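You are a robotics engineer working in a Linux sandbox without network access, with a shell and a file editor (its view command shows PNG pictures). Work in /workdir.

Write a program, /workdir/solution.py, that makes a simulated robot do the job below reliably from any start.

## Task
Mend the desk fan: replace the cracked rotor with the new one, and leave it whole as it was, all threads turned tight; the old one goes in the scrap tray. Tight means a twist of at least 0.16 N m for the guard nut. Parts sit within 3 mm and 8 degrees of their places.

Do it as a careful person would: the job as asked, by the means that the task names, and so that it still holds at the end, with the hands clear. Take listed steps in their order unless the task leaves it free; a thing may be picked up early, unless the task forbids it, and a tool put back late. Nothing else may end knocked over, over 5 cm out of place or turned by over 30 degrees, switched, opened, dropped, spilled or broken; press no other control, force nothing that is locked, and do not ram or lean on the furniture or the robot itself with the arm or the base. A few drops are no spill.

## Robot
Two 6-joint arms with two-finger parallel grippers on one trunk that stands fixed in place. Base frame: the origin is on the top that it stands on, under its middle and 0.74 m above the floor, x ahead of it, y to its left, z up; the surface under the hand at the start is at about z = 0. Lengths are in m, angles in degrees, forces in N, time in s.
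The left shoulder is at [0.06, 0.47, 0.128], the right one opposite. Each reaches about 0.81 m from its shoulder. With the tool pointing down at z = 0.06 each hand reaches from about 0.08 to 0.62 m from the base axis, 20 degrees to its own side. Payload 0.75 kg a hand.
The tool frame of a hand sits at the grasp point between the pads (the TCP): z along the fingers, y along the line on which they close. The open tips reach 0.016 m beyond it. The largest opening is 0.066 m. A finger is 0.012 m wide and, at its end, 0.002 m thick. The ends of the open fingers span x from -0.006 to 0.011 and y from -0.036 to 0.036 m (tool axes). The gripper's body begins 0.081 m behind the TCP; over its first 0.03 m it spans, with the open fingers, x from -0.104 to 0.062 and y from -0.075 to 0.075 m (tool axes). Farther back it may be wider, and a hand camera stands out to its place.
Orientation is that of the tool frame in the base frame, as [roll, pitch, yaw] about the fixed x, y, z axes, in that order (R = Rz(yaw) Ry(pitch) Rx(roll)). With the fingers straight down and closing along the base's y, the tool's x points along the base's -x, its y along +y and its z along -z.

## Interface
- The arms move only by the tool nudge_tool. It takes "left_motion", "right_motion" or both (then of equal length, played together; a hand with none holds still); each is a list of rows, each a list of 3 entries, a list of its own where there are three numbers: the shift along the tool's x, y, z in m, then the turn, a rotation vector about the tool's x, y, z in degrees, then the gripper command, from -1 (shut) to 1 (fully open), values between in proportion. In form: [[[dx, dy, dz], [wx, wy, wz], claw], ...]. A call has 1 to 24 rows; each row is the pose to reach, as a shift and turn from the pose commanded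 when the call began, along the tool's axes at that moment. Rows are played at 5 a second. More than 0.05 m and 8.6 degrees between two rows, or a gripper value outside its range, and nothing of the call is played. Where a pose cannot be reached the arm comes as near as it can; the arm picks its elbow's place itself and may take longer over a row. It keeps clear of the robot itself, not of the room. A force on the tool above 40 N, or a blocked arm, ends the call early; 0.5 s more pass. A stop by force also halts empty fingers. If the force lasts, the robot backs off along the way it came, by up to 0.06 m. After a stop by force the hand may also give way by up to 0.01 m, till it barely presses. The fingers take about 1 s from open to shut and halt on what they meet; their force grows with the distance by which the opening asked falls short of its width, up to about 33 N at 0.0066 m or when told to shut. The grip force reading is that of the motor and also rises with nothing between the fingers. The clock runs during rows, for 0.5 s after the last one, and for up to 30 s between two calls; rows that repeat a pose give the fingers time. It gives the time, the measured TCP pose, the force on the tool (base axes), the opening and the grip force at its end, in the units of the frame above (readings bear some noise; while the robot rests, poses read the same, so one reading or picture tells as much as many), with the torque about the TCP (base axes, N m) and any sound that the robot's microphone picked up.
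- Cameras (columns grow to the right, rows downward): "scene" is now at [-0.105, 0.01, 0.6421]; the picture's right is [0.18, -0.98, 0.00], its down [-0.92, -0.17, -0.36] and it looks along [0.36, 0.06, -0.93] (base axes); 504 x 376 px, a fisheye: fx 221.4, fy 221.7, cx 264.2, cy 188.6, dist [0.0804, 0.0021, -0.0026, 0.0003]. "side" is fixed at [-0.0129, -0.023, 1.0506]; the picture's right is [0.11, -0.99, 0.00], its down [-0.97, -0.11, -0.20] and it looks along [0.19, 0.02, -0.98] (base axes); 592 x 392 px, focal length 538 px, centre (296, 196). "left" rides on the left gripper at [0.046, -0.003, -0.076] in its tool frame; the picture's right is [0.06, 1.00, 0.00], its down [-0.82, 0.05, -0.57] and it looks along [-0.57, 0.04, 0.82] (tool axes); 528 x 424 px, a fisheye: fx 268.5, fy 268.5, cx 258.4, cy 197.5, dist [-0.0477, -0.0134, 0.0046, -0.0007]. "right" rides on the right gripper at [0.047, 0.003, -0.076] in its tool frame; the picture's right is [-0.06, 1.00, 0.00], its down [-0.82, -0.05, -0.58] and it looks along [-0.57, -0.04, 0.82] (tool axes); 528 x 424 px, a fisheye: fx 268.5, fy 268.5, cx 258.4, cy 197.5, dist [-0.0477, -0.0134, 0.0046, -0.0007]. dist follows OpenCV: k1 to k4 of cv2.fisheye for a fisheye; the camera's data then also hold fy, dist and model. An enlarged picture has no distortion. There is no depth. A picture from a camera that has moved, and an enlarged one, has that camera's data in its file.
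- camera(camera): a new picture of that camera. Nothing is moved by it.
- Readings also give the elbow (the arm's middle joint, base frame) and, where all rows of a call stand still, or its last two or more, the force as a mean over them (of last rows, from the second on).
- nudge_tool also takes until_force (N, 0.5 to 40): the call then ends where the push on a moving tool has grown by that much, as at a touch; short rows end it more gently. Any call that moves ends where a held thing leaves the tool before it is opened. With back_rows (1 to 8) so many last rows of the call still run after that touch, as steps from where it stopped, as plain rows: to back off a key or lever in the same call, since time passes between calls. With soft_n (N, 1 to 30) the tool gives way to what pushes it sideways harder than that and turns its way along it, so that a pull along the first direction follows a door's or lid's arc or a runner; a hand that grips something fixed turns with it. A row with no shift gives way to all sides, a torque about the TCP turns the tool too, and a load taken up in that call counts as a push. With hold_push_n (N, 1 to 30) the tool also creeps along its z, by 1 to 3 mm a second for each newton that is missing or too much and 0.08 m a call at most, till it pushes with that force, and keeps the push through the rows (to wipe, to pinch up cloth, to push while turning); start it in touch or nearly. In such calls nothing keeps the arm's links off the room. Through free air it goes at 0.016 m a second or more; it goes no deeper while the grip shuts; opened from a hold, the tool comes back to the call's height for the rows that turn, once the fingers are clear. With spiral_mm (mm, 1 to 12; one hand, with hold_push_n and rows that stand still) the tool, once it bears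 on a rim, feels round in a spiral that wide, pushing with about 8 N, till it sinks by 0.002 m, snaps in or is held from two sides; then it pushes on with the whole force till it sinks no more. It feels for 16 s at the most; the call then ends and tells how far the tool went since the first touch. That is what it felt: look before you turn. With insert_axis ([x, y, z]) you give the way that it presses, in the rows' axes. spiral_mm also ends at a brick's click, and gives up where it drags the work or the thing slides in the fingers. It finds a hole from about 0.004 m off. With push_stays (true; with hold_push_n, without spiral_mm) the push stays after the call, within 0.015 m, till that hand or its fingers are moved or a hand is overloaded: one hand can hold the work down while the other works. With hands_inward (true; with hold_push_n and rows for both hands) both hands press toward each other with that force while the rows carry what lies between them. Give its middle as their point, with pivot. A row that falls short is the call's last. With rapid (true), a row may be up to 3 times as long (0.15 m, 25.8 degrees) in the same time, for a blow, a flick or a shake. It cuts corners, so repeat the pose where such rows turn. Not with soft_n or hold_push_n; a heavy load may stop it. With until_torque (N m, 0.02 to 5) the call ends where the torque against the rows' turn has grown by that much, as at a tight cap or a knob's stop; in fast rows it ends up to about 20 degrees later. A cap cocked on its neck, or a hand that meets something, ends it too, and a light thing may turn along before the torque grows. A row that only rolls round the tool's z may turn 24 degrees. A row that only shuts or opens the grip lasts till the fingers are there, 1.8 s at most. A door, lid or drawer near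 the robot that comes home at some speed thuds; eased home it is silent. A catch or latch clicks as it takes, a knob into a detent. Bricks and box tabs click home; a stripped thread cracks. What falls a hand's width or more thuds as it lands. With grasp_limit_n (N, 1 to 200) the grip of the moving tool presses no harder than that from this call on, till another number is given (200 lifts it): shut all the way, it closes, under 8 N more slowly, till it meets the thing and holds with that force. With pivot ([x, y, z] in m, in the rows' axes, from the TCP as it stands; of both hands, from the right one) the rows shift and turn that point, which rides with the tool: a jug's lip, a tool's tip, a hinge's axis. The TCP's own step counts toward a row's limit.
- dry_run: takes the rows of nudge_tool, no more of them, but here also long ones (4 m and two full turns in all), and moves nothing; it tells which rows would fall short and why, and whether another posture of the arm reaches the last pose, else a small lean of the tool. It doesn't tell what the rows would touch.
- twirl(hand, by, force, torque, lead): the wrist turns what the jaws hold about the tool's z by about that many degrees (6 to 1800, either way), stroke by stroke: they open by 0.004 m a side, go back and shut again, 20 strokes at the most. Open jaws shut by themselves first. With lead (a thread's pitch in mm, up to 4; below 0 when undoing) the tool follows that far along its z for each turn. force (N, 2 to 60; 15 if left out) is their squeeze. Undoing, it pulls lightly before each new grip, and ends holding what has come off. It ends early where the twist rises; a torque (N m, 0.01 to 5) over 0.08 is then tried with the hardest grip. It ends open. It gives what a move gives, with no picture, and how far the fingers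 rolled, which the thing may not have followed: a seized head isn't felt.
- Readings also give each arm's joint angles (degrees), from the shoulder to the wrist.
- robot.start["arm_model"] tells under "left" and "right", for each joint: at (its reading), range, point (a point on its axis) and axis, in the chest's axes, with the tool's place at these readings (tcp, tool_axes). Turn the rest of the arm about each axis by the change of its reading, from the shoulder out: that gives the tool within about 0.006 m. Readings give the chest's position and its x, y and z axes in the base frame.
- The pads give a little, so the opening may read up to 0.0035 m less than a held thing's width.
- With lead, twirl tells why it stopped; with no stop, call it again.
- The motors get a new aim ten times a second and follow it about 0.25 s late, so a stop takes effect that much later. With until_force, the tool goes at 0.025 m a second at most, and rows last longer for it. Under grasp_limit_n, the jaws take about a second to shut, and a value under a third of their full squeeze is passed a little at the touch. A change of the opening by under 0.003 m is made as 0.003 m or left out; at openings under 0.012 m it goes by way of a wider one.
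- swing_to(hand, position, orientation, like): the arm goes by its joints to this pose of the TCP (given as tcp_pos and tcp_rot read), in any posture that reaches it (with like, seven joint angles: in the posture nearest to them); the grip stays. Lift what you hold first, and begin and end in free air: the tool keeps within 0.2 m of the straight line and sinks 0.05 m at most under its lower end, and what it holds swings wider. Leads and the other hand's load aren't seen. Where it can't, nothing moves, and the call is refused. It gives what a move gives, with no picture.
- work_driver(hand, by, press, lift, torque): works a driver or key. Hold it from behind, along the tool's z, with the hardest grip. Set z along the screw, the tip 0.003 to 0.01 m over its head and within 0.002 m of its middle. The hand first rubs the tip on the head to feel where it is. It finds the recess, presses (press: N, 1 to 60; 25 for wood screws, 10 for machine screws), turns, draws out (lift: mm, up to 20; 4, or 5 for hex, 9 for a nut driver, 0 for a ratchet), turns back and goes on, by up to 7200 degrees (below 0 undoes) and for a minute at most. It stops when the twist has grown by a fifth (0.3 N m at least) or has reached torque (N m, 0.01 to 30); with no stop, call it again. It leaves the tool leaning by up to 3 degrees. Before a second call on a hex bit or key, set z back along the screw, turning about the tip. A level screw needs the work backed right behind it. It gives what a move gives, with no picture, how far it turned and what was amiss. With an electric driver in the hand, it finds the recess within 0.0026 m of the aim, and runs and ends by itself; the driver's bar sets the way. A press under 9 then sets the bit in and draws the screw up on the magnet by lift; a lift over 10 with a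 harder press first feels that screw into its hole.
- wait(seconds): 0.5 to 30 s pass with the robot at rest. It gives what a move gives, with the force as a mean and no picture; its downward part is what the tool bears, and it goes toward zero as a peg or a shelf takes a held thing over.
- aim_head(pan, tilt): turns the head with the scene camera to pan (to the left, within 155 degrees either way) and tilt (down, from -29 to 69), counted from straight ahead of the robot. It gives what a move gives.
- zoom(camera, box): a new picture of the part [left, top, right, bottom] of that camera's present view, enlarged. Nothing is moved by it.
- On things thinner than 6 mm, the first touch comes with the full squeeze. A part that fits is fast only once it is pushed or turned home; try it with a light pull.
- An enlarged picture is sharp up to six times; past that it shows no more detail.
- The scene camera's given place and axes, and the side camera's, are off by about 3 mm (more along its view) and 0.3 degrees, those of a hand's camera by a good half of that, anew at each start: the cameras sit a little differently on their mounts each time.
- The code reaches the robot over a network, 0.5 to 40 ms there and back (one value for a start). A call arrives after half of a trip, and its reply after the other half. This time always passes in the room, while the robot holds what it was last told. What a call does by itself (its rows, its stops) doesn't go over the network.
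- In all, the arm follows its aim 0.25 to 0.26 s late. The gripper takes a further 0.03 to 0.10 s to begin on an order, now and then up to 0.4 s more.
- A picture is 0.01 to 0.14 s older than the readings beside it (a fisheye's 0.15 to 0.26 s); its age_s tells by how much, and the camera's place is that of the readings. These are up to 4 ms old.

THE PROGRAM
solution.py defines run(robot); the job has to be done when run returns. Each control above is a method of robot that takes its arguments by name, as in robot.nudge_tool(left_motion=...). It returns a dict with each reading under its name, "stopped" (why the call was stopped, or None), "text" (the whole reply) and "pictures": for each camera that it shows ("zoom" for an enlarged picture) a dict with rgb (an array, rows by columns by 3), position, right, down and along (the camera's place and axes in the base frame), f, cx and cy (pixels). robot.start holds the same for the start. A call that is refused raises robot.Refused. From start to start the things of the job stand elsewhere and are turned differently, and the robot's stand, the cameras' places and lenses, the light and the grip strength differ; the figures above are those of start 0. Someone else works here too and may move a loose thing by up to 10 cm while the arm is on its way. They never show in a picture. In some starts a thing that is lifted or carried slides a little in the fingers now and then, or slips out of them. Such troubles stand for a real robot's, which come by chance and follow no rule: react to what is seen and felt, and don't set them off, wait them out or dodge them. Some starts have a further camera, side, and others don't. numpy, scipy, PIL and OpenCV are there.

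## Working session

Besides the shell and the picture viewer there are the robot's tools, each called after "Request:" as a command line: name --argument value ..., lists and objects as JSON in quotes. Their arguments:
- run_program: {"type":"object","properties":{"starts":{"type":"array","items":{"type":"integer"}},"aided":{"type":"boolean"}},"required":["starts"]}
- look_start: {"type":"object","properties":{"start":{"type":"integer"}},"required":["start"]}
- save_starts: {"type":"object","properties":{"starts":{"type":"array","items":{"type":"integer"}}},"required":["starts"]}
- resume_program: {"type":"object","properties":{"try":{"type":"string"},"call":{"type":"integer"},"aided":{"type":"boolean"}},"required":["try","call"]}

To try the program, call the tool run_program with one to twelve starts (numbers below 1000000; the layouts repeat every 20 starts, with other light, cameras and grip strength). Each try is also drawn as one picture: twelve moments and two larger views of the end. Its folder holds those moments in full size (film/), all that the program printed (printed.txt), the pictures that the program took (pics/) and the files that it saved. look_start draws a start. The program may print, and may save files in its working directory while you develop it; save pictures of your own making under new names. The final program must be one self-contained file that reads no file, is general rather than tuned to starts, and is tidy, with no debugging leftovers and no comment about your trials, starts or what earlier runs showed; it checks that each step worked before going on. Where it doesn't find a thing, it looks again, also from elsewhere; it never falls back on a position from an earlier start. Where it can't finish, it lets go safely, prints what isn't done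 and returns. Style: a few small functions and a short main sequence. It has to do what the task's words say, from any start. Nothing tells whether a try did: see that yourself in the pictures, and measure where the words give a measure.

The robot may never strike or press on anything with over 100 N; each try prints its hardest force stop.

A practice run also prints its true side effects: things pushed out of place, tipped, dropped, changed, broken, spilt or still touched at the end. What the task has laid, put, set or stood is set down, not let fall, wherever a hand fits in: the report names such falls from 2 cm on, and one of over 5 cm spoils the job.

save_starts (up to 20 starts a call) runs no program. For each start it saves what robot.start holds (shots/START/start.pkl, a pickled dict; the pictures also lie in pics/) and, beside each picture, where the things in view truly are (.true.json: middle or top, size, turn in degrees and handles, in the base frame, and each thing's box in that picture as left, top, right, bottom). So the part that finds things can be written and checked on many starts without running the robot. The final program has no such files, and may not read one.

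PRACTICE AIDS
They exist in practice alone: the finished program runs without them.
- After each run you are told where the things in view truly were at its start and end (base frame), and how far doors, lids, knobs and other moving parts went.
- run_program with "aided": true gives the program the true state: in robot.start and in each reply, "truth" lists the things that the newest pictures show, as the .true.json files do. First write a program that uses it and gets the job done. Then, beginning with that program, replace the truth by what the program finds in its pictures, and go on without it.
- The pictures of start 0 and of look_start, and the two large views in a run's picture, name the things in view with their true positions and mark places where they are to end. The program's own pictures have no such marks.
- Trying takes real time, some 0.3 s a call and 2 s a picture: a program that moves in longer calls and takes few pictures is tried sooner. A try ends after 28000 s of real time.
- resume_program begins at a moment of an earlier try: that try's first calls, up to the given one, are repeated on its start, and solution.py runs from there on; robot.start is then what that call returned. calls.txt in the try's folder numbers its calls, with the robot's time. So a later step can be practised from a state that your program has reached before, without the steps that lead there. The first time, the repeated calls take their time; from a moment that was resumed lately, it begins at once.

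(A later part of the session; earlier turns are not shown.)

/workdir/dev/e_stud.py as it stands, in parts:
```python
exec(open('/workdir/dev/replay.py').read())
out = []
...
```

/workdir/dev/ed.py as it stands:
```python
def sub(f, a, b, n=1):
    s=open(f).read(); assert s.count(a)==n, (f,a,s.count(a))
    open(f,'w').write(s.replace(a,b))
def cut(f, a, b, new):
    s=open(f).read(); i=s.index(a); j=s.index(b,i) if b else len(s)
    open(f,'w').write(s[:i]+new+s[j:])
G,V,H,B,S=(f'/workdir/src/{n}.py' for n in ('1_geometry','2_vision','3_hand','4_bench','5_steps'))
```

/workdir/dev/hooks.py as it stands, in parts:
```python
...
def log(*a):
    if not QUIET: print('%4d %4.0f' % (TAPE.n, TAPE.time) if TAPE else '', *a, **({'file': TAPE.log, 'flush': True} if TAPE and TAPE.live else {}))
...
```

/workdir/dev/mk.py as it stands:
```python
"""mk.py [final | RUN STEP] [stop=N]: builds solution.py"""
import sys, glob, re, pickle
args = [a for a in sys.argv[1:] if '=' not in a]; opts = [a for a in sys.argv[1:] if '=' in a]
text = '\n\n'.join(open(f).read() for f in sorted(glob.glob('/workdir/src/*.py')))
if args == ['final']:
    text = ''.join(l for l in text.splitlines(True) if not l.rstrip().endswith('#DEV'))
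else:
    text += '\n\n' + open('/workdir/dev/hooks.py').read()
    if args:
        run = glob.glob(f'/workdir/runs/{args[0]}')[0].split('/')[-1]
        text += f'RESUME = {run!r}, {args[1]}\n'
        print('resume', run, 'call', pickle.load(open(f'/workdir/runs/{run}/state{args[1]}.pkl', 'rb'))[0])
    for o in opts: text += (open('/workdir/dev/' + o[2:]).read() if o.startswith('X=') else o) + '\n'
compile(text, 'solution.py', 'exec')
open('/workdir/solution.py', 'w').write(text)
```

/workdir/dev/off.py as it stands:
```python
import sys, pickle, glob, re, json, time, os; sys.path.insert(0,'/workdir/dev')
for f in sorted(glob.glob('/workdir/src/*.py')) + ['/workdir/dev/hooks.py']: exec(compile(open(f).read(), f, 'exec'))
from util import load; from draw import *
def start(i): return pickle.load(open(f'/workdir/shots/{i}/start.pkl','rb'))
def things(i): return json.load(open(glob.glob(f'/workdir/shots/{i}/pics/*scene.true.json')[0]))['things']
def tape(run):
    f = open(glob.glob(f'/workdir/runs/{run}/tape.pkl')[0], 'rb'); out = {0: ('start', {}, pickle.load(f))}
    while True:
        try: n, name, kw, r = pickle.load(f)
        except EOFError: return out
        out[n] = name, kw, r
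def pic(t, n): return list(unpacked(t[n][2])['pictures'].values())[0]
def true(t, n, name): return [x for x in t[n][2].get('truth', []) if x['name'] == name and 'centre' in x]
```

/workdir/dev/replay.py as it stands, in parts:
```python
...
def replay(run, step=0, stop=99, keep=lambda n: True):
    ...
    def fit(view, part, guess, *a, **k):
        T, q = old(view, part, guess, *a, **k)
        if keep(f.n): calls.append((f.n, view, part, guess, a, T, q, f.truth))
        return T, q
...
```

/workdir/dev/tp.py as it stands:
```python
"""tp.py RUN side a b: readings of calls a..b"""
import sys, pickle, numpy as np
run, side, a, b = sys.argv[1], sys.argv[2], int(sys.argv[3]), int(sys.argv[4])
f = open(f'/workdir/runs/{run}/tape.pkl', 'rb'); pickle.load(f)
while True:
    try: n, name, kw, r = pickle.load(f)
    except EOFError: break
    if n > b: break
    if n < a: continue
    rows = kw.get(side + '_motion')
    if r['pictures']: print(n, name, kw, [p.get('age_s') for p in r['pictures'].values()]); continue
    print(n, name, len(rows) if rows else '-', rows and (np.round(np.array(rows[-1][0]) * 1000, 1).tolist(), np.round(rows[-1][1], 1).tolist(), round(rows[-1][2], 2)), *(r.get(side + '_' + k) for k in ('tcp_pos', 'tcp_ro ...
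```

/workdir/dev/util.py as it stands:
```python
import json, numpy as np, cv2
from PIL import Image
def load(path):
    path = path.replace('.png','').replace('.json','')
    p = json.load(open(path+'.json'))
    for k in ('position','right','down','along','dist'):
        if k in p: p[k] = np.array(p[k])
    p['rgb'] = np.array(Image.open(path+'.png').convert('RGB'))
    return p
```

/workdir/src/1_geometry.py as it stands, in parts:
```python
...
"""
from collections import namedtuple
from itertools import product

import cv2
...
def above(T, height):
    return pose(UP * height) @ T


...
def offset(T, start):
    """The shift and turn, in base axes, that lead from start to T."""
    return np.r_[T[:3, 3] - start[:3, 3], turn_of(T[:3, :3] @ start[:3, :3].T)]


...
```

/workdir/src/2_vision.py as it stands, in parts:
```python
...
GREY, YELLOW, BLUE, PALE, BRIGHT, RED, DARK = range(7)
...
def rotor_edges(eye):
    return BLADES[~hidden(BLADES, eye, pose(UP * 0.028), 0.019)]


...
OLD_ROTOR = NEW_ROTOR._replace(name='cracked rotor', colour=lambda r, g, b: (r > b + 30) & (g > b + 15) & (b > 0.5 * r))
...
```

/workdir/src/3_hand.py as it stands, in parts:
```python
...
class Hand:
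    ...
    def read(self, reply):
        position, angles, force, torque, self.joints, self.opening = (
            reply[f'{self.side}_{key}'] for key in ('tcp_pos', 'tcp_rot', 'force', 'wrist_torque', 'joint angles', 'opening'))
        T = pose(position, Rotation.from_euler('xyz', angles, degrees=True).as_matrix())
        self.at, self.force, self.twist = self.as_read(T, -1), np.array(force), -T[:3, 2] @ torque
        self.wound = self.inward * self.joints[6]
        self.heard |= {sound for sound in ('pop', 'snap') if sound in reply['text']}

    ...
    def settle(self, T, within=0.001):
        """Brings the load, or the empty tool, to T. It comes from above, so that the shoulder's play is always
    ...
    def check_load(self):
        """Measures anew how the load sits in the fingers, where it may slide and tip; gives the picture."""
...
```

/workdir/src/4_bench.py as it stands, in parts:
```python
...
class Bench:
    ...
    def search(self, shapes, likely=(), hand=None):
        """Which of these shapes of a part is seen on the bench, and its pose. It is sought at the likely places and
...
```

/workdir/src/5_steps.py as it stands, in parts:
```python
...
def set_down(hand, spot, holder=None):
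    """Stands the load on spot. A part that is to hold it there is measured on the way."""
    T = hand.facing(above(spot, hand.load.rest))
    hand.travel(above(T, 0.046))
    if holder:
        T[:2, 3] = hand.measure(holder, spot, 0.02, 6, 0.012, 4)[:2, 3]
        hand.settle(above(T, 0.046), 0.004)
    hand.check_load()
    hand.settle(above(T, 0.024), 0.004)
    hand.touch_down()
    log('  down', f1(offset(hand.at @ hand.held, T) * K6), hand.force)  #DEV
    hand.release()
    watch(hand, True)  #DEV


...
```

```bash
cd /workdir; grep -n "TROUBLE" -m1 -B12 -A32 runs/070_start86/log.txt | cut -c1-210
```

```text
170- 338  508   pull 20 [4.4 -7.9 18.7 -2.1 -1.4 -0.4] [ 0.3  1.2 -9.6] | [1.1 -3.0 -4.7 -0.7 0.1 -0.0] [ 1.4 -3.1 28.9]
171- 339  509   popped [0.6 -0.5 20.3 0.7 -0.0 -0.1] [ 0.6 -0.1 -2. ]
172- 349  521   fit cracked rotor l q 0.55 n 77 d [-3.8 6.1 1.1 13.3 9.8 -2.2] sd [0.7 0.2 0.2 0.4 0.6 0.7] at [269.4 -38.2 122.2] y-148 t13.4 TRUE [270.0 -39.0 133.0] y-139.0 t14
173- 349  521   fit cracked rotor l q 0.54 n 76 d [0.2 2.4 1.0 4.6 1.4 -1.3] sd [0.5 0.3 0.2 0.4 0.5 0.5] at [269.9 -38.1 122.0] y-147 t13.3 TRUE [270.0 -39.0 133.0] y-139.0 t14
174- 349  521   fit cracked rotor l q 0.30 n 61 d [-1.4 -5.3 2.3 1.2 5.5 -0.3] sd [0.4 0.9 0.5 1.2 1.4 0.6] at [275.2 -53.2 124.6] y-146 t11.1 TRUE [270.0 -39.0 133.0] y-139.0 t14
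175- 349  521   fit cracked rotor l q 0.30 n 88 d [-0.6 -1.0 -1.4 -2.6 -1.5 0.2] sd [0.6 0.2 0.3 0.4 0.4 0.7] at [265.8 -37.8 120.6] y-145 t18.0 TRUE [270.0 -39.0 133.0] y-139.0 t14
176- 349  521   fit cracked rotor l q 0.29 n 64 d [-3.1 -4.8 0.7 2.7 8.7 1.5] sd [0.3 0.9 0.6 1.4 1.9 0.8] at [276.6 -56.2 125.2] y-143 t19.7 TRUE [270.0 -39.0 133.0] y-139.0 t14
177- 351  526   fit cracked rotor l q 0.40 n 78 d [-0.5 0.8 -0.1 0.8 0.3 -1.3] sd [0.3 0.7 0.3 0.6 0.4 0.5] at [233.8 239.2 46.5] y158 t1.1 TRUE [230.0 241.0 58.0] y168.0 t1
178- 351  526   fit cracked rotor l q 0.23 n 88 d [-2.4 -15.6 -2.0 -6.0 -0.6 11.8] sd [0.3 0.7 0.3 0.6 0.3 0.6] at [232.8 227.7 44.8] y171 t6.5 TRUE [230.0 241.0 58.0] y168.0 t1
179- 351  526   fit cracked rotor l q 0.40 n 78 d [0.3 5.2 -1.0 12.2 -2.0 -1.7] sd [0.3 0.7 0.3 0.6 0.3 0.5] at [233.8 238.8 46.4] y159 t0.8 TRUE [230.0 241.0 58.0] y168.0 t1
180- 351  526   fit cracked rotor l q 0.14 n 107 d [1.0 1.9 2.0 -0.1 -0.4 3.0] sd [0.8 1.2 0.7 0.2 0.5 0.8] at [237.1 249.9 50.1] y163 t24.2 TRUE [230.0 241.0 58.0] y168.0 t1
181- 351  526   fit cracked rotor l q 0.25 n 68 d [4.3 -6.3 -5.0 -1.3 0.9 7.1] sd [0.5 0.5 0.4 0.9 0.6 0.6] at [237.0 222.7 44.2] y169 t25.1 TRUE [230.0 241.0 58.0] y168.0 t1
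182: 351  526 TROUBLE scrapping the cracked rotor the cracked rotor has slipped
183- 367  552   free ahead 0.453
184- 367  552   spot [432.0 418.0 0.0] margin 0.010
185- 369  556   fit cracked rotor l q 0.40 n 78 d [-1.2 0.0 -0.3 0.2 0.8 -1.3] sd [0.5 0.4 0.3 0.5 0.3 0.7] at [429.9 417.7 45.7] y-156 t1.1 TRUE [427.0 413.0 57.0] y-147.0 t1
186- 369  556   fit cracked rotor l q 0.26 n 92 d [-3.3 -2.5 -2.7 -5.0 -1.9 0.6] sd [1.0 0.3 0.4 0.4 0.4 1.0] at [424.9 419.3 43.5] y-155 t7.1 TRUE [427.0 413.0 57.0] y-147.0 t1
187- 369  556   fit cracked rotor l q 0.40 n 78 d [-3.9 3.9 -1.0 10.0 7.5 -2.0] sd [0.5 0.4 0.3 0.5 0.3 0.7] at [429.9 417.6 45.8] y-157 t1.0 TRUE [427.0 413.0 57.0] y-147.0 t1
188- 369  556   fit cracked rotor l q 0.13 n 114 d [2.3 2.0 0.9 0.6 -0.3 -1.0] sd [1.4 3.9 1.6 0.8 1.2 3.1] at [427.9 427.7 48.3] y-156 t24.5 TRUE [427.0 413.0 57.0] y-147.0 t1
189- 369  556   fit cracked rotor l q 0.35 n 75 d [-1.8 7.3 -4.1 18.4 12.5 4.6] sd [0.7 0.4 0.2 0.6 0.5 0.8] at [434.8 417.3 44.5] y-150 t1.9 TRUE [427.0 413.0 57.0] y-147.0 t1
190- 369  556 TROUBLE clearing away the cracked rotor has slipped
191- 377  567   free ahead 0.453
192- 377  567   spot [432.0 418.0 0.0] margin 0.010
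193- 379  572   fit cracked rotor l q 0.40 n 78 d [-1.0 -0.0 -0.3 0.1 0.9 -1.3] sd [0.6 0.4 0.3 0.5 0.3 0.7] at [430.2 418.4 45.4] y-157 t1.1 TRUE [427.0 414.0 57.0] y-147.0 t1
194- 379  572   fit cracked rotor l q 0.29 n 91 d [-3.0 -2.6 -2.8 -5.2 -1.9 1.0] sd [0.7 0.3 0.3 0.5 0.3 0.8] at [425.5 419.9 43.1] y-155 t6.9 TRUE [427.0 414.0 57.0] y-147.0 t1
195- 379  572   fit cracked rotor l q 0.41 n 78 d [-3.7 3.8 -1.1 9.8 7.5 -1.8] sd [0.5 0.3 0.3 0.5 0.3 0.7] at [430.4 418.2 45.4] y-156 t1.0 TRUE [427.0 414.0 57.0] y-147.0 t1
196- 379  572   fit cracked rotor l q 0.12 n 120 d [-8.3 7.6 3.7 3.1 -3.6 1.9] sd [0.9 1.5 0.7 0.6 0.5 1.3] at [417.5 434.1 50.9] y-153 t25.0 TRUE [427.0 414.0 57.0] y-147.0 t1
197- 379  572   fit cracked rotor l q 0.27 n 69 d [9.0 5.4 2.6 5.0 1.6 2.0] sd [1.2 0.4 0.8 2.6 1.0 1.3] at [445.7 416.1 50.9] y-152 t18.9 TRUE [427.0 414.0 57.0] y-147.0 t1
198- 379  572 TROUBLE clearing away the cracked rotor has slipped
199- 387  583   free ahead 0.453
200- 387  583   spot [423.0 424.0 0.0] margin 0.010
201- 389  588   fit cracked rotor l q 0.42 n 78 d [-1.1 -0.1 -0.4 0.0 0.9 -1.2] sd [0.4 0.3 0.2 0.5 0.2 0.5] at [420.9 423.6 45.6] y-156 t0.9 TRUE [418.0 419.0 57.0] y-147.0 t1
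202- 389  588   fit cracked rotor l q 0.26 n 87 d [-0.4 -3.3 -0.9 -5.2 -5.1 -0.4] sd [0.4 0.5 0.3 0.4 0.3 0.5] at [418.7 424.5 45.3] y-155 t5.0 TRUE [418.0 419.0 57.0] y-147.0 t1
203- 389  588   fit cracked rotor l q 0.42 n 78 d [-3.9 3.8 -1.2 9.7 7.7 -1.9] sd [0.4 0.3 0.2 0.5 0.2 0.4] at [420.9 423.5 45.7] y-156 t0.9 TRUE [418.0 419.0 57.0] y-147.0 t1
204- 389  588   fit cracked rotor l q 0.14 n 110 d [1.4 0.3 1.5 2.0 -0.1 0.7] sd [1.8 2.5 1.0 0.7 1.8 3.3] at [417.7 432.0 48.9] y-154 t25.6 TRUE [418.0 419.0 57.0] y-147.0 t1
205- 389  588   fit cracked rotor l q 0.25 n 64 d [6.8 5.7 5.6 3.4 1.8 -3.3] sd [0.8 0.6 1.1 1.7 2.1 2.1] at [434.3 421.8 54.2] y-156 t20.1 TRUE [418.0 419.0 57.0] y-147.0 t1
206- 390  591   settle 1 [1.0 1.1 -2.4 0.7 0.1 0.6] bias [0.8 -0.3 1.5 0.1 -0.1 0.1]
207- 391  592     sink [4.0] [417.4 430.0 53.8] [-2.6 -1.1  3. ]
208- 392  593     sink [4.1] [416.1 429.7 49.7] [-3.1  0.2  4.4]
209- 393  594     sink [4.1] [414.9 429.8 45.6] [-3.9  0.   5.1]
210- 394  595     sink [4.0] [415.4 429.9 41.6] [-1.7  2.   4.3]
211- 395  596     sink [3.0] [416.1 430.2 38.6] [1.6 1.1 7.3]
212- 396  596     sink [4.0] [415.7 430.2 34.6] [2.  0.7 6.4]
213- 397  597     sink [1.5] [417.0 430.0 33.1] [2.1 2.2 8.7]
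214- 398  598     sink [0.2] [418.7 429.4 32.9] [-0.9  3.1 15.2]
```

```bash
cd /workdir; ls runs/070_start86/fits | grep -E "^03[2-9]|^04[0-3]"; grep -E "fit cracked" runs/070_start86/log.txt | cut -c1-60 | tr '\n' ';' | tr -s ' '; cat dev/mont.py; python3 - <<'EOF'
import pickle, numpy as np, cv2
f = open('/workdir/runs/070_start86/tape.pkl', 'rb'); pickle.load(f)
ims=[]
while True:
    n, name, kw, r = pickle.load(f)
    if name=='camera' and kw['camera']=='left' and 325<n<390:
        ims.append(cv2.putText(cv2.imdecode(r['pictures']['left']['rgb'],1)[...,::-1].copy(), str(n),(5,30),0,1,(255,0,255),2))
    if n > 390: break
print(len(ims))
ims=ims[-6:]
cv2.imwrite('/tmp/m.png', np.vstack([np.hstack(ims[:3]), np.hstack(ims[3:6])]))
EOF
```

```text
0325_fan.jpg
0328_fan.jpg
0329_crackedrotor.jpg
0349_crackedrotor.jpg
0351_crackedrotor.jpg
0369_crackedrotor.jpg
0379_crackedrotor.jpg
0389_crackedrotor.jpg
0411_fan.jpg
0414_scraptray.jpg
0417_crackedrotor.jpg
0418_crackedrotor.jpg
0421_crackedrotor.jpg
0423_crackedrotor.jpg
0428_crackedrotor.jpg
0431_crackedrotor.jpg
0431_scraptray.jpg
0433_crackedrotor.jpg
 329 498 fit cracked rotor l q 0.70 n 83 d [0.5 -0.7 -0.6; 349 521 fit cracked rotor l q 0.55 n 77 d [-3.8 6.1 1.1 ; 349 521 fit cracked rotor l q 0.54 n 76 d [0.2 2.4 1.0 4; 349 521 fit cracked rotor l q 0.30 n 61 d [-1.4 -5.3 2.3; 349 521 fit cracked rotor l q 0.30 n 88 d [-0.6 -1.0 -1.; 349 521 fit cracked rotor l q 0.29 n 64 d [-3.1 -4.8 0.7; 351 526 fit cracked rotor l q 0.40 n 78 d [-0.5 0.8 -0.1; 351 526 fit cracked rotor l q 0.23 n 88 d [-2.4 -15.6 -2; 351 526 fit cracked rotor l q 0.40 n 78 d [0.3 5.2 -1.0 ; 351 526 fit cracked rotor l q 0.14 n 107 d [1.0 1.9 2.0 ; 351 526 fit cracked rotor l q 0.25 n 68 d [4.3 -6.3 -5.0; 369 556 fit cracked rotor l q 0.40 n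 78 d [-1.2 0.0 -0.3; 369 556 fit cracked rotor l q 0.26 n 92 d [-3.3 -2.5 -2.; 369 556 fit cracked rotor l q 0.40 n 78 d [-3.9 3.9 -1.0; 369 556 fit cracked rotor l q 0.13 n 114 d [2.3 2.0 0.9 ; 369 556 fit cracked rotor l q 0.35 n 75 d [-1.8 7.3 -4.1; 379 572 fit cracked rotor l q 0.40 n 78 d [-1.0 -0.0 -0.; 379 572 fit cracked rotor l q 0.29 n 91 d [-3.0 -2.6 -2.; 379 572 fit cracked rotor l q 0.41 n 78 d [-3.7 3.8 -1.1; 379 572 fit cracked rotor l q 0.12 n 120 d [-8.3 7.6 3.7; 379 572 fit cracked rotor l q 0.27 n 69 d [9.0 5.4 2.6 5; 389 588 fit cracked rotor l q 0.42 n 78 d [-1.1 -0.1 -0.; 389 588 fit cracked rotor l q 0.26 n 87 d [-0.4 -3.3 -0.; 389 588 fit cracked rotor l q 0.42 n 78 d [-3.9 3.8 -1.2; 389 588 fit cracked rotor l q 0.14 n 110 d [1.4 0.3 1.5 ; 389 588 fit cracked rotor l q 0.25 n 64 d [6.8 5.7 5.6 3; 417 618 fit cracked rotor S q 0.33 n 120 d [-21.0 -4.5 -; 418 618 fit cracked rotor S q 0.85 n 112 d [-4.2 5.4 -3.; 421 624 fit cracked rotor l q 0.84 n 113 d [-3.4 2.8 -2.; 423 627 fit cracked rotor l q 0.82 n 101 d [0.5 0.4 1.8 ; 428 633 fit cracked rotor l q 0.77 n 76 d [-0.1 0.8 0.4 ; 431 640 fit cracked rotor l q 0.77 n 74 d [0.1 -0.0 -0.0; 433 643 fit cracked rotor l q 0.74 n 74 d [0.1 0.2 -0.0 ; 450 663 fit cracked rotor S q 0.85 n 118 d [-6.2 6.2 -1.;import sys
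from PIL import Image, ImageDraw
def mont(files, out, cols=3, scale=1.0):
    ims=[Image.open(f).convert('RGB') for f in files]
    ims=[i.resize((int(i.width*scale),int(i.height*scale)),Image.LANCZOS) for i in ims]
    w=max(i.width for i in ims); h=max(i.height for i in ims)
    W=Image.new('RGB',(w*min(cols,len(ims)),h*((len(ims)+cols-1)//cols)))
    for k,(i,f) in enumerate(zip(ims,files)):
        ImageDraw.Draw(i).text((3,3),'/'.join(f.split('/')[-3:]).replace('/pics',''),fill=(255,0,255))
        W.paste(i,(w*(k%cols),h*(k//cols)))
    W.save(out)
if __name__=='__main__':
    mont(sys.argv[4:],sys.argv[1],int(sys.argv[2]),float(sys.argv[3]))
7
```

View /tmp/m.png

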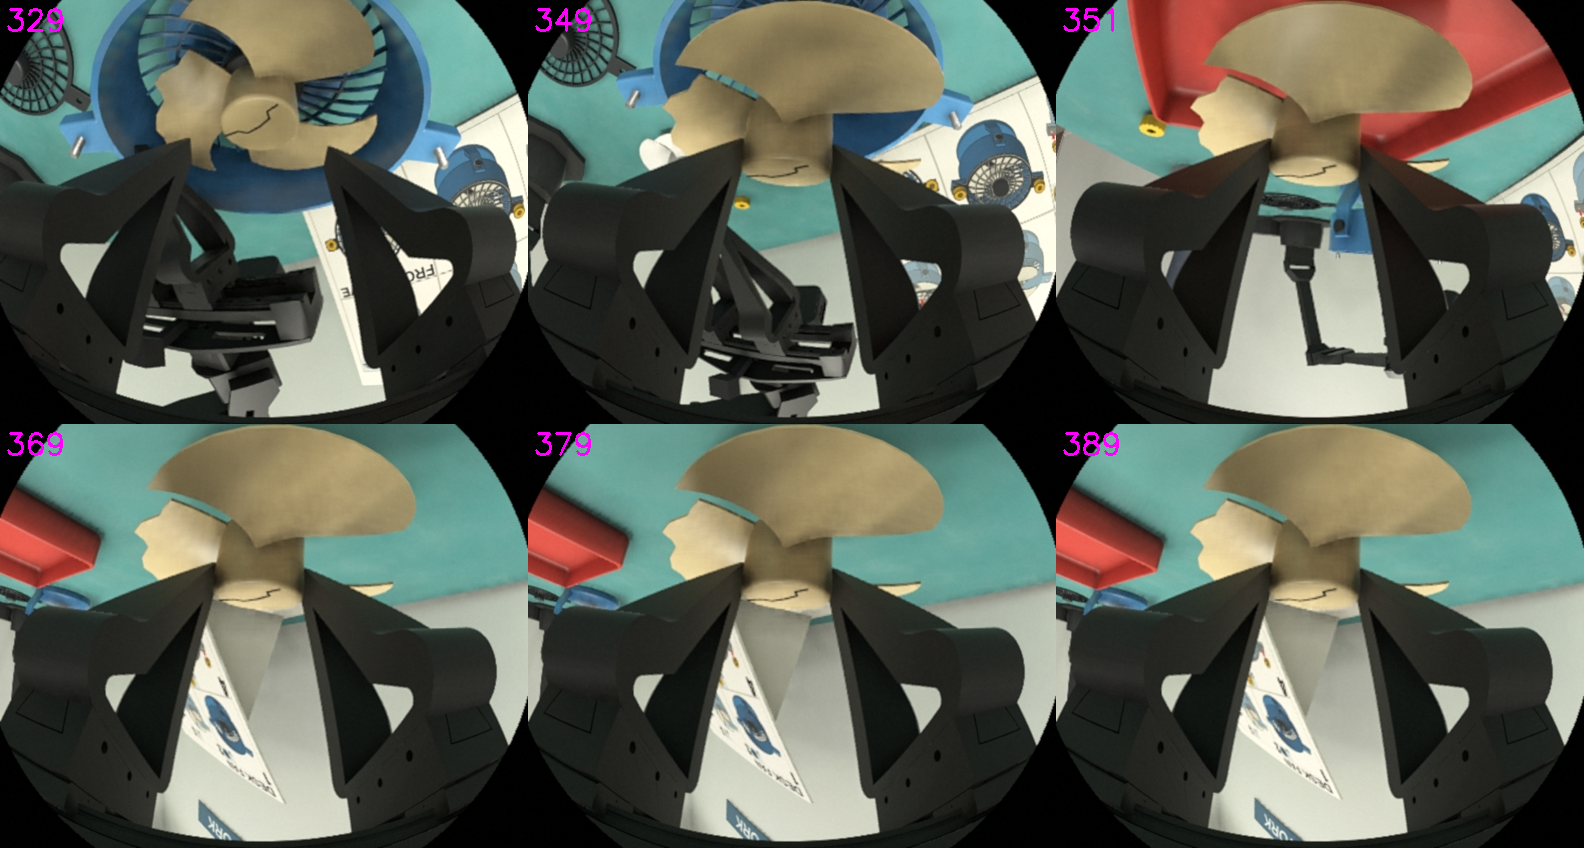

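```bash
cd /workdir; cat dev/replay.py; sed -n 80,120p dev/hooks.py
```

```text
"""replay(run, step, stop): runs that try's own solution.py on its tape from a step on; gives the fit calls (n, view, part, guess, args, T, q, truth) that keep(n) wants."""
exec(open('/workdir/dev/off.py').read())
def replay(run, step=0, stop=99, keep=lambda n: True):
    ns = {'__name__': 'old', 'print': lambda *a, **k: None}; calls = []
    exec(compile(open(f'/workdir/runs/{run}/solution.py').read(), 'old', 'exec'), ns)
    file = open(f'/workdir/runs/{run}/tape.pkl', 'rb'); first = pickle.load(file)
    class Fake:
        live = False; time = 0; truth = []; aided = 'truth' in first
        class Refused(Exception): pass
        def __init__(s): s.start = unpacked(first); s.n = 0
        def __getattr__(s, name):
            def call(**kw):
                s.n += 1
                try:
                    while True:
                        n, nm, _, r = pickle.load(file)
                        if n == s.n: break
                except EOFError: raise SystemExit
                if nm != name: raise SystemExit
                r = unpacked(r)
                if r['pictures']: s.truth = r.get('truth') or []
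                return r
            return call
    ns['TAPE'] = f = Fake(); ns['QUIET'] = True; ns['log_fit'] = lambda *a: None; ns['STOP_AT'] = stop
    if step: ns['RESUME'] = run, step
    old = ns['fit']
    def fit(view, part, guess, *a, **k):
        T, q = old(view, part, guess, *a, **k)
        if keep(f.n): calls.append((f.n, view, part, guess, a, T, q, f.truth))
        return T, q
    ns['fit'] = fit
    try: ns['_run'](f)
    except (SystemExit, ns['Trouble']): pass
    return calls
    TAPE.n, states = pickle.load(open(f'/workdir/runs/{RESUME[0]}/state{RESUME[1]}.pkl', 'rb'))
    for o, s in zip((bench, *bench.hands), states): vars(o).update(s)
    return RESUME[1]
_run = run
def run(robot):
    global TAPE
    TAPE = Tape(robot)
    try:
        _run(TAPE)
    except SystemExit:
        pass
    except Exception:
        import traceback; log(traceback.format_exc()); print('CRASH', TAPE.n, traceback.format_exc().strip().split('\n')[-1][:200])
        for c in ('scene', 'left', 'right'): TAPE.camera(camera=c)
def camera_pose(picture):
    axes = np.array([picture['right'], picture['down'], picture['along']]).T
    return pose(picture['position'], Rotation.from_matrix(axes).as_matrix())
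```

```bash
cd /workdir; cat dev/off.py; cat > dev/e_old.py <<'EOF'
exec(open('/workdir/dev/replay.py').read())
import sys, glob
def tinted(c):
    def edges(eye):
        t = rotor_edges(eye).copy(); t[:, 9] = c; return t
    return edges
log_fit = lambda *a: None
for d in sorted(sum((glob.glob('/workdir/runs/' + a + '*') for a in sys.argv[1:]), [])):
    run = d.split('/')[-1]
    try: calls = replay(run, 3, 4)
    except Exception as e: print(run, 'ERR', e); continue
    out = []; last = None
    for n, view, part, guess, a, T, q, truth in calls:
        if part.name != 'cracked rotor' or n == last: continue
        last = n
        T2, q2 = fit(view, OLD_ROTOR._replace(edges=tinted(YELLOW)), guess, *a)
        x = offset(T2, T)
        out.append('%s%d %.2f>%.2f (%.1f,%.0f)' % (view.hand.side[0] if view.hand else 'S', n, q, q2, norm(x[:3]) * 1000, norm(x[3:])))
    print(run[4:], ' '.join(out), flush=True)
EOF
timeout 560 python3 dev/e_old.py 070 068
```

```text
import sys, pickle, glob, re, json, time, os; sys.path.insert(0,'/workdir/dev')
for f in sorted(glob.glob('/workdir/src/*.py')) + ['/workdir/dev/hooks.py']: exec(compile(open(f).read(), f, 'exec'))
from util import load; from draw import *
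def start(i): return pickle.load(open(f'/workdir/shots/{i}/start.pkl','rb'))
def things(i): return json.load(open(glob.glob(f'/workdir/shots/{i}/pics/*scene.true.json')[0]))['things']
def tape(run):
    f = open(glob.glob(f'/workdir/runs/{run}/tape.pkl')[0], 'rb'); out = {0: ('start', {}, pickle.load(f))}
    while True:
        try: n, name, kw, r = pickle.load(f)
        except EOFError: return out
        out[n] = name, kw, r
def pic(t, n): return list(unpacked(t[n][2])['pictures'].values())[0]
def true(t, n, name): return [x for x in t[n][2].get('truth', []) if x['name'] == name and 'centre' in x]
start70 l307 0.74>0.70 (0.5,0) l327 0.70>0.68 (0.2,1) l329 0.89>0.57 (0.2,0) l331 0.88>0.60 (0.2,1) S353 0.85>0.84 (0.2,0)
start71 l313 0.66>0.60 (0.5,0) l330 0.81>0.71 (0.3,1) l332 0.75>0.31 (0.2,0) l334 0.75>0.23 (0.6,2) S355 0.85>0.83 (0.2,0)
start72 l299 0.66>0.65 (0.5,0) l318 0.73>0.62 (0.1,0) l320 0.87>0.20 (1.2,5) l321 0.89>0.16 (0.4,2) S341 0.84>0.83 (1.3,0)
start73 l312 0.76>0.60 (0.4,0) l327 0.86>0.79 (0.3,1) l329 0.79>0.10 (0.9,4) l332 0.81>0.12 (0.1,1) S352 0.84>0.81 (0.3,0)
start74 l331 0.75>0.68 (0.6,0) l351 0.88>0.80 (0.3,1) l353 0.82>0.26 (0.2,0) l354 0.89>0.22 (0.2,0) S374 0.84>0.75 (1.0,0)
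start75 l302 0.76>0.72 (0.4,0) l348 0.80>0.67 (0.5,0) l394 0.77>0.76 (0.3,0) l412 0.84>0.77 (0.4,1) l414 0.81>0.40 (0.8,2) l416 0.82>0.43 (0.6,2) S438 0.85>0.84 (0.6,0)
start40 l310 0.73>0.66 (0.5,0) l331 0.88>0.83 (0.3,0) l333 0.89>0.35 (0.2,1) l335 0.89>0.38 (0.2,1) S354 0.85>0.82 (1.1,0)
start41 l302 0.69>0.62 (0.4,1) l327 0.69>0.65 (1.0,2) l330 0.75>0.25 (1.1,2) l332 0.75>0.41 (0.3,0) S352 0.85>0.84 (0.3,0)
start44 l301 0.76>0.62 (0.6,0) l322 0.75>0.84 (0.2,0) l324 0.85>0.12 (1.1,1) l327 0.89>0.24 (0.3,1) S349 0.85>0.81 (0.5,0)
start45 l341 0.74>0.79 (0.3,0) l362 0.88>0.78 (0.3,1) l364 0.91>0.46 (0.6,2) l365 0.87>0.48 (0.7,2) S387 0.84>0.84 (0.6,0)
start46 l334 0.77>0.64 (0.2,0) l353 0.65>0.61 (0.6,2) l355 0.70>0.46 (0.3,0) l357 0.70>0.45 (0.3,0) S377 0.85>0.84 (0.1,0)
start47 l305 0.76>0.72 (0.3,0) l326 0.76>0.74 (0.3,1) l328 0.81>0.55 (0.1,0) l330 0.78>0.49 (0.3,0) S352 0.84>0.84 (1.1,0)
start48 l315 0.76>0.72 (0.4,0) l337 0.88>0.88 (0.1,0) l340 0.89>0.51 (0.1,1) l342 0.93>0.58 (0.3,1) S362 0.84>0.83 (2.1,0)
start49 l307 0.68>0.62 (0.5,0) l328 0.82>0.71 (0.3,1) l330 0.93>0.41 (0.5,2) l332 0.90>0.44 (0.4,2) S353 0.85>0.82 (0.6,0)
start78 l306 0.74>0.75 (0.3,0) l328 0.87>0.89 (0.1,0) l330 0.87>0.51 (0.2,1) l332 0.82>0.55 (0.2,1) S352 0.85>0.84 (0.2,0)
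start83 l315 0.72>0.76 (0.3,0) l340 0.43>0.87 (2.5,7) l342 0.88>0.46 (0.2,1) l344 0.87>0.37 (0.1,1) S363 0.85>0.82 (0.6,0)
start85 l340 0.77>0.72 (0.4,0) l361 0.83>0.74 (0.2,1) l363 0.88>0.44 (0.6,3) l365 0.88>0.48 (0.1,0) S386 0.85>0.84 (0.8,0)
start86 l329 0.70>0.54 (0.7,1) l349 0.55>0.42 (3.7,6) l351 0.40>0.21 (10.1,4) l369 0.40>0.47 (0.6,1) l379 0.40>0.45 (0.6,1) l389 0.42>0.45 (0.7,1) S417 0.33>0.23 (17.7,2) S418 0.85>0.73 (2.7,1) l421 0.84>0.79 (0.5,1) l423 0.82>0.73 (0.3,1) l428 0.77>0.71 (0.2,0) l431 0.77>0.41 (0.5,1) l433 0.74>0.38 (0.4,1) S450 0.85>0.84 (0.4,0)
```

```bash
cd /workdir; cat > /tmp/e.py <<'EOF'
exec(open('dev/ed.py').read())
sub(G, "from collections import namedtuple\n", "from collections import namedtuple\nfrom contextlib import suppress\n", 1)
sub(S, '''    """Stands the load on spot. A part that is to hold it there is measured on the way."""
''', '''    """Stands the load on spot, by touch alone if it is hard to see. A part that is to hold it there is measured on
    the way."""
''', 1)
sub(S, '''        hand.settle(above(T, 0.046), 0.004)
    hand.check_load()
''', '''        hand.settle(above(T, 0.046), 0.004)
    with suppress(Trouble):
        hand.check_load()
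''', 1)
EOF
python3 /tmp/e.py; python3 dev/mk.py 070_start86 3 STOP_AT=4; grep -n "" runs/070_start86/log.txt | sed -n 214,240p | cut -c1-170
```

```text
resume 070_start86 call 303
214: 398  598     sink [0.2] [418.7 429.4 32.9] [-0.9  3.1 15.2]
215: 398  598   down [-0.6 -1.6 1.5 -0.5 1.1 -0.4] [-0.9  3.1 15.2]
216: 405  605     true [('k fan', [0.278, -0.04, 0.053], -138.0, 0), ('rotor', [0.42, 0.417, 0.014], -146.0, 0)]
217: 411  612   fit fan S q 0.24 n 246 d [0.5 -0.5 1.9 0.2 -0.2 -0.1] sd [1.5 0.3 2.3 0.6 0.4 0.4] at [278.6 -49.0 100.9] y-139 t0.3 TRUE [278.0 -40.0 53.0] y-138.0 t0
218: 411  612   fit fan S q 0.98 n 258 d [0.6 2.7 -2.5 -0.2 0.1 1.3] sd [0.4 0.1 0.6 0.2 0.2 0.1] at [278.7 -45.9 96.5] y-138 t0.2 TRUE [278.0 -40.0 53.0] y-138.0 t0
219: 414  616   fit scrap tray S q 0.97 n 80 d [-5.4 -5.4 5.3 -0.8 0.1 -33.0] sd [0.4 0.3 0.7 0.3 0.3 0.2] at [234.6 238.6 5.3] y-123 t0.8 TRUE [237.0 246.0 15.0] y-123.0
220: 417  618   fit cracked rotor S q 0.33 n 120 d [-21.0 -4.5 -2.1 -0.0 0.3 -16.0] sd [1.7 0.4 2.6 0.6 0.5 0.3] at [257.7 -50.3 70.9] y-154 t0.3 TRUE [420.0 417.0 14.0] 
221: 418  618   fit cracked rotor S q 0.85 n 112 d [-4.2 5.4 -3.9 -0.1 0.7 54.0] sd [1.6 1.3 1.9 0.3 0.3 0.3] at [424.8 414.4 -3.9] y-36 t0.6 TRUE [420.0 417.0 14.0] y-14
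222: 421  624   fit cracked rotor l q 0.84 n 113 d [-3.4 2.8 -2.5 0.5 0.4 1.4] sd [0.1 0.1 0.4 0.5 0.5 0.2] at [421.4 417.2 -2.5] y-155 t0.6 TRUE [420.0 417.0 14.0] y-146
223: 421  624   tilt left [-1.1 -0.5 0.0]
224: 422  627   settle 1 [0.3 0.1 -1.1 -0.1 -0.1 -0.0] bias [1.0 -0.2 0.8 -0.0 -0.1 0.1]
225: 423  627   fit cracked rotor l q 0.82 n 101 d [0.5 0.4 1.8 0.0 -0.1 0.0] sd [0.1 0.1 0.2 0.3 0.3 0.2] at [422.5 416.8 -0.7] y-155 t0.1 TRUE [420.0 417.0 14.0] y-146.
226: 424  629   settle 1 [0.0 -0.2 0.1 -0.1 0.1 0.0] bias [1.0 -0.3 0.8 -0.1 -0.1 0.1]
227: 428  633   fit cracked rotor l q 0.77 n 76 d [-0.1 0.8 0.4 0.2 0.1 0.0] sd [0.2 0.2 0.2 0.3 0.3 0.3] at [428.8 416.5 22.2] y-155 t3.3 TRUE [425.0 417.0 36.0] y-146.0
228: 431  640   fit cracked rotor l q 0.77 n 74 d [0.1 -0.0 -0.0 -0.2 0.2 0.3] sd [0.4 0.2 0.2 0.5 0.5 0.6] at [233.7 239.4 46.7] y160 t0.4 TRUE [234.0 244.0 60.0] y169.0
229: 431  640   fit scrap tray l q 1.00 n 35 d [0.2 4.9 0.7 -0.1 -0.4 1.8] sd [0.5 0.7 0.5 0.7 0.9 0.3] at [234.7 243.4 0.7] y-121 t0.4 TRUE [237.0 246.0 15.0] y-123.0 t0
230: 432  643   settle 1 [0.0 -1.0 0.6 -0.1 -0.1 -0.3] bias [1.0 -1.0 1.3 -0.2 -0.2 -0.0]
231: 433  643   fit cracked rotor l q 0.74 n 74 d [0.1 0.2 -0.0 -0.1 0.1 0.2] sd [0.4 0.2 0.2 0.5 0.5 0.7] at [234.7 244.6 45.3] y160 t0.3 TRUE [235.0 249.0 59.0] y169.0 
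232: 434  645   settle 1 [-1.4 0.8 -1.5 0.4 0.3 -0.1] bias [0.0 -0.4 0.2 0.1 0.1 -0.1]
233: 435  646     sink [3.9] [235.6 242.0 54.0] [ 0.4 -1.2  6.4]
234: 436  647     sink [5.0] [234.6 242.9 49.0] [-1.1  1.5  4.5]
235: 437  648     sink [4.2] [233.7 244.2 44.8] [-1.4  2.5  2.8]
236: 438  649     sink [2.8] [234.1 243.5 42.0] [ 1.6 -1.   6.1]
237: 439  650     sink [4.4] [234.0 243.6 37.6] [ 0.7 -1.1  7.1]
238: 440  651     sink [1.2] [233.9 244.1 36.4] [-0.1 -0.9 18.4]
239: 440  651   down [-1.9 3.5 4.1 1.6 1.3 0.2] [-0.1 -0.9 18.4]
240: 446  657     true [('k fan', [0.278, -0.04, 0.053], -138.0, 0), ('rotor', [0.233, 0.251, 0.018], 168.0, 0), (' tray', [0.238, 0.246, 0.015], -123.0, 0)]
```

Request:
resume_program --try "070_start86" --call 303 --aided true

```text
start 86: the program ran to its end; ended at 562 s after 76 calls; force stops 0; side effects: none; picture: runs/071_start86/film.png
truly, at the start (base frame, m): desk fan middle [0.274, -0.044, 0.053], turned -140.0 degrees; fan guard middle [0.274, -0.044, 0.104], turned -140.0 degrees; new rotor middle [0.306, -0.29, 0.014], turned -31.0 degrees; guard nut middle [0.343, 0.014, 0.106], turned -140.0 degrees; guard nut middle [0.205, -0.102, 0.106], turned -140.0 degrees; cracked rotor middle [0.272, -0.044, 0.078], turned -140.0 degrees; scrap tray top [0.237, 0.246, 0.004], turned -123.0 degrees; leaflet middle [0.553, 0.049, 0.133], turned -87.0 degrees; scrap tray middle [0.237, 0.246, 0.015], turned -123.0 degrees
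truly, at the end (base frame, m): desk fan middle [0.274, -0.041, 0.053], turned -136.0 degrees; fan guard middle [0.09, -0.18, 0.009], turned -5.0 degrees; new rotor middle [0.306, -0.29, 0.014], turned -31.0 degrees; guard nut middle [0.067, 0.182, 0.008], turned 177.0 degrees; guard nut middle [0.442, -0.329, 0.008], turned 158.0 degrees; cracked rotor middle [0.231, 0.239, 0.018], turned 173.0 degrees; scrap tray top [0.238, 0.245, 0.004], turned -123.0 degrees; scrap tray middle [0.238, 0.245, 0.015], turned -123.0 degrees
```

```bash
cd /workdir; for r in 048_start16 051_start1 055_start57 061_start80 064_start56; do echo "== $r"; n=$(grep -m1 "left the tool" runs/$r/log.txt | awk '{print $1}'); grep -m1 "TROUBLE.*left the tool" runs/$r/log.txt | cut -c1-90; s=$(grep -m1 "left the tool" runs/$r/log.txt | grep -o -E "left hand|right hand" | cut -d' ' -f1); python3 dev/tp.py $r $s $n $n | cut -c1-130; grep -E "  lie |heard" runs/$r/log.txt | cut -c1-100; tail -2 runs/$r/printed.txt; done
```

```text
== 048_start16
 162  273 TROUBLE taking the left nut off stopped in row 8 (left hand): the held thing lef
162 nudge_tool 16 ([0.0, -0.0, -0.9], [-0.0, -0.0, 28.0], -1.0) [0.3232, 0.1151, 0.1202] [179.3, -1.3, 117.9] [2.9, -4.9, 1.9] [0.
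 388  628   !! nudge_tool ['heard: pop']
 474  744   !! nudge_tool ['heard: snap']
Trouble in fitting the guard: the guard stands on its studs
Not done: fitting the guard, doing up the right nut, doing up the left nut, leaving the fan in its place
== 051_start1
 646  981 TROUBLE clearing away stopped in row 12 (left hand): the held thing left the too
646 nudge_tool 14 ([-112.4, 9.4, 261.1], [0.0, 0.3, -0.2], -1.0) [0.4661, 0.3853, 0.1271] [-178.2, -0.2, 168.5] [-7.0, 3.0, -3.0] 
 297  456   !! nudge_tool ['heard: pop']
 383  568   !! nudge_tool ['heard: snap']
 646  981   !! nudge_tool ['heard: thud', 'stopped in row 12 (left hand): the held thing left the to
Trouble in doing up the left nut: the nut is not where it was
Not done: doing up the left nut, leaving the fan in its place
== 055_start57
 615  926 TROUBLE clearing away stopped in row 7 (left hand): the held thing left the tool
615 nudge_tool 24 ([-145.4, -155.2, -155.7], [-2.6, -1.2, 66.3], -1.0) [0.3263, 0.0501, 0.3076] [-175.8, -13.9, -73.0] [-9.2, 14.5
 295  444   !! nudge_tool ['heard: pop']
 390  571   !! nudge_tool ['heard: snap']
 466  678   lie 0 lean 0 left 0
 580  872   lie 0 lean 0 left 0
 615  926   !! nudge_tool ['heard: thud, thud', 'stopped in row 7 (left hand): the held thing left t
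Trouble in doing up the left nut: the nut is not to be seen
Not done: doing up the left nut, leaving the fan in its place
== 061_start80
 522  771 TROUBLE doing up the right nut stopped in row 6 (right hand): the held thing lef
522 nudge_tool 24 ([41.5, -136.1, -137.4], [2.8, 5.0, 125.8], -1.0) [0.0285, -0.17, 0.1792] [178.1, 3.7, -44.8] [-0.4, 3.4, 2.9] [
 312  471   !! nudge_tool ['heard: pop']
 438  644   !! nudge_tool ['heard: snap']
 508  745   lie 0 [30.1 -180.2 0.0] ('right', 0, 0)
 522  771   !! nudge_tool ['heard: thud', 'stopped in row 6 (right hand): the held thing left the to
 539  792   lie 2 [-59.5 -287.2 5.0] ('right', 33, 100)
 574  846   lie 1 [231.2 -218.6 13.0] ('right', 33, 10)
 611  900   lie 0 [15.5 -175.0 0.0] ('right', 0, 0)
 732 1104   lie 0 [21.6 192.5 0.0] ('left', 0, 0)
Trouble in doing up the right nut: stopped in row 6 (right hand): the held thing left the tool; the commanded pose is now the measured one
The fan is mended.
== 064_start56
 176  176 TROUBLE gauge stopped in row 1 (right hand): the held thing left the tool; the c
176 nudge_tool 1 ([0.0, 0.0, -0.0], [-0.0, -0.0, 2.0], -1.0) [0.3794, -0.0183, 0.1161] [-179.1, 0.8, -159.5] [11.9, 18.9, 8.8] [-0
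Trouble in backing off: stopped in row 1 (right hand): the held thing left the tool; the commanded pose is now the measured one
The fan is mended.
```

```bash
cd /workdir; python3 - <<'EOF'
import glob, re, numpy as np
rows=[]
for d in sorted(glob.glob('runs/0[5-7]*')):
    try: L=open(d+'/log.txt').read().split('\n')
    except: continue
    if d[5:8] in ('064','065','066','067'): continue
    for i,l in enumerate(L):
        m=re.search(r'fit (nut|guard|new rotor|cracked rotor) ([lr]) q ([\d.]+) n \d+ d \[([^]]*)\] .* at \[([^]]*)\]',l)
        if m and m[1]=='nut' and float(m[3])>.5:
            dd=np.array(m[4].split(),float); at=np.array(m[5].split(),float)
            if at[2]>15 and (at[2]<60 or at[2]>112) and np.linalg.norm(dd[:3])>3.2: rows.append((d[5:],l.split()[0],m[3],dd[:3].tolist(),at[2]))
print(len(rows))
for r in rows: print(*r)
EOF
```

```text
32
050_start5 224 1.00 [0.0, 3.2, 2.2] 50.0
051_start2 111 1.00 [-1.1, -0.7, 7.4] 55.9
051_start2 132 1.00 [0.2, 0.1, -4.7] 42.2
052_start4 469 0.63 [-1.1, -0.2, 3.5] 166.8
052_start7 90 1.00 [-2.1, -0.0, 3.0] 51.8
053_start25 231 0.96 [0.3, -1.0, -5.2] 42.9
053_start38 595 1.00 [0.3, -0.2, -3.6] 112.5
056_start65 251 0.98 [-0.1, -0.3, -5.1] 39.0
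056_start67 634 0.51 [-3.6, 3.2, 4.2] 20.5
057_start83 537 0.85 [-9.8, 11.1, 3.4] 16.4
057_start83 754 0.76 [5.4, -9.1, 8.6] 21.6
057_start83 756 0.79 [2.9, 1.7, -0.5] 21.2
057_start84 572 0.96 [10.6, 6.6, 3.6] 16.6
057_start84 579 0.93 [-0.5, -0.3, -4.0] 37.3
057_start88 641 0.90 [3.6, 1.2, 5.2] 18.2
058_start88 680 0.96 [4.5, -1.0, 4.4] 17.4
058_start88 694 0.77 [-2.8, -0.8, -4.0] 53.2
059_start93 678 0.76 [-1.4, 1.4, -8.5] 23.5
059_start94 590 0.77 [10.5, -2.0, 3.8] 16.8
059_start94 597 0.84 [-0.5, 0.1, -5.3] 29.7
059_start94 796 0.90 [7.7, -2.7, 3.3] 16.3
060_start64 731 0.93 [0.4, -0.6, -4.8] 41.5
060_start97 209 0.93 [0.0, 0.2, -3.6] 41.9
061_start37 609 1.00 [0.8, 0.5, -4.0] 155.5
061_start80 580 0.87 [-0.6, 0.6, 6.0] 19.0
061_start80 745 0.93 [0.1, 0.1, -4.2] 154.9
061_start87 484 0.98 [-0.1, -0.2, -3.9] 148.9
061_start97 206 0.87 [-0.5, 0.8, -3.2] 42.1
061_start97 637 0.89 [-0.3, 0.1, -3.8] 154.4
068_start73 493 0.91 [-0.2, 0.0, -3.4] 115.5
068_start75 573 1.00 [0.2, 0.1, -3.3] 157.1
070_start47 483 1.00 [-0.5, -0.3, -3.7] 147.9
```

```bash
cd /workdir; python3 dev/mk.py final; wc solution.py; python3 -m pyflakes solution.py 2>&1 | head; awk 'length>125 {print FILENAME":"FNR": "length}' solution.py; grep -n -i -E "DEV|log\(|watch|DEBUG|open\(|pickle|truth|start [0-9]|trial|earlier" solution.py; python3 - <<'EOF'
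import ast, re, collections
src=open('/workdir/solution.py').read(); t=ast.parse(src)
words=collections.Counter(re.findall(r'[A-Za-z_]\w*',src))
names=set()
for n in ast.walk(t):
    if isinstance(n,(ast.FunctionDef,ast.ClassDef)): names.add(n.name)
    if isinstance(n,ast.Name) and isinstance(n.ctx,ast.Store): names.add(n.id)
    if isinstance(n,ast.Attribute) and isinstance(n.ctx,ast.Store): names.add(n.attr)
    if isinstance(n,ast.arg): names.add(n.arg)
print([n for n in names if words[n]<2])
# unused locals / args
for f in ast.walk(t):
    if isinstance(f,ast.FunctionDef):
        st={n.id for n in ast.walk(f) if isinstance(n,ast.Name) and isinstance(n.ctx,ast.Store)}|{a.arg for a in f.args.args}
        ld={n.id for n in ast.walk(f) if isinstance(n,ast.Name) and isinstance(n.ctx,ast.Load)}
        if st-ld-{'_'}: print(f.name, st-ld-{'_'})
print(sorted(((f.end_lineno-f.lineno+1,f.name) for f in ast.walk(t) if isinstance(f,ast.FunctionDef)),reverse=True)[:12])
EOF
```

```text
 1334  8063 60947 solution.py
python3.13: No module named pyflakes
solution.py:97: 133
solution.py:158: 128
solution.py:226: 128
solution.py:232: 138
solution.py:236: 141
solution.py:242: 127
solution.py:265: 127
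solution.py:427: 127
solution.py:490: 126
solution.py:495: 126
solution.py:591: 126
solution.py:594: 133
solution.py:633: 131
solution.py:652: 130
solution.py:774: 126
solution.py:782: 128
solution.py:850: 130
solution.py:977: 137
solution.py:1000: 130
solution.py:1217: 131
solution.py:1218: 132
solution.py:1219: 141
solution.py:1286: 153
['run']
back_off {'bench'}
[(29, 'pull_rotor'), (22, 'stroke'), (22, 'fit_nut'), (20, 'start_nut'), (20, 'play'), (20, 'fit_guard'), (19, 'stand_nut'), (18, 'free_spot'), (18, 'fit_rotor'), (18, '__init__'), (17, 'land'), (16, 'refine')]
```

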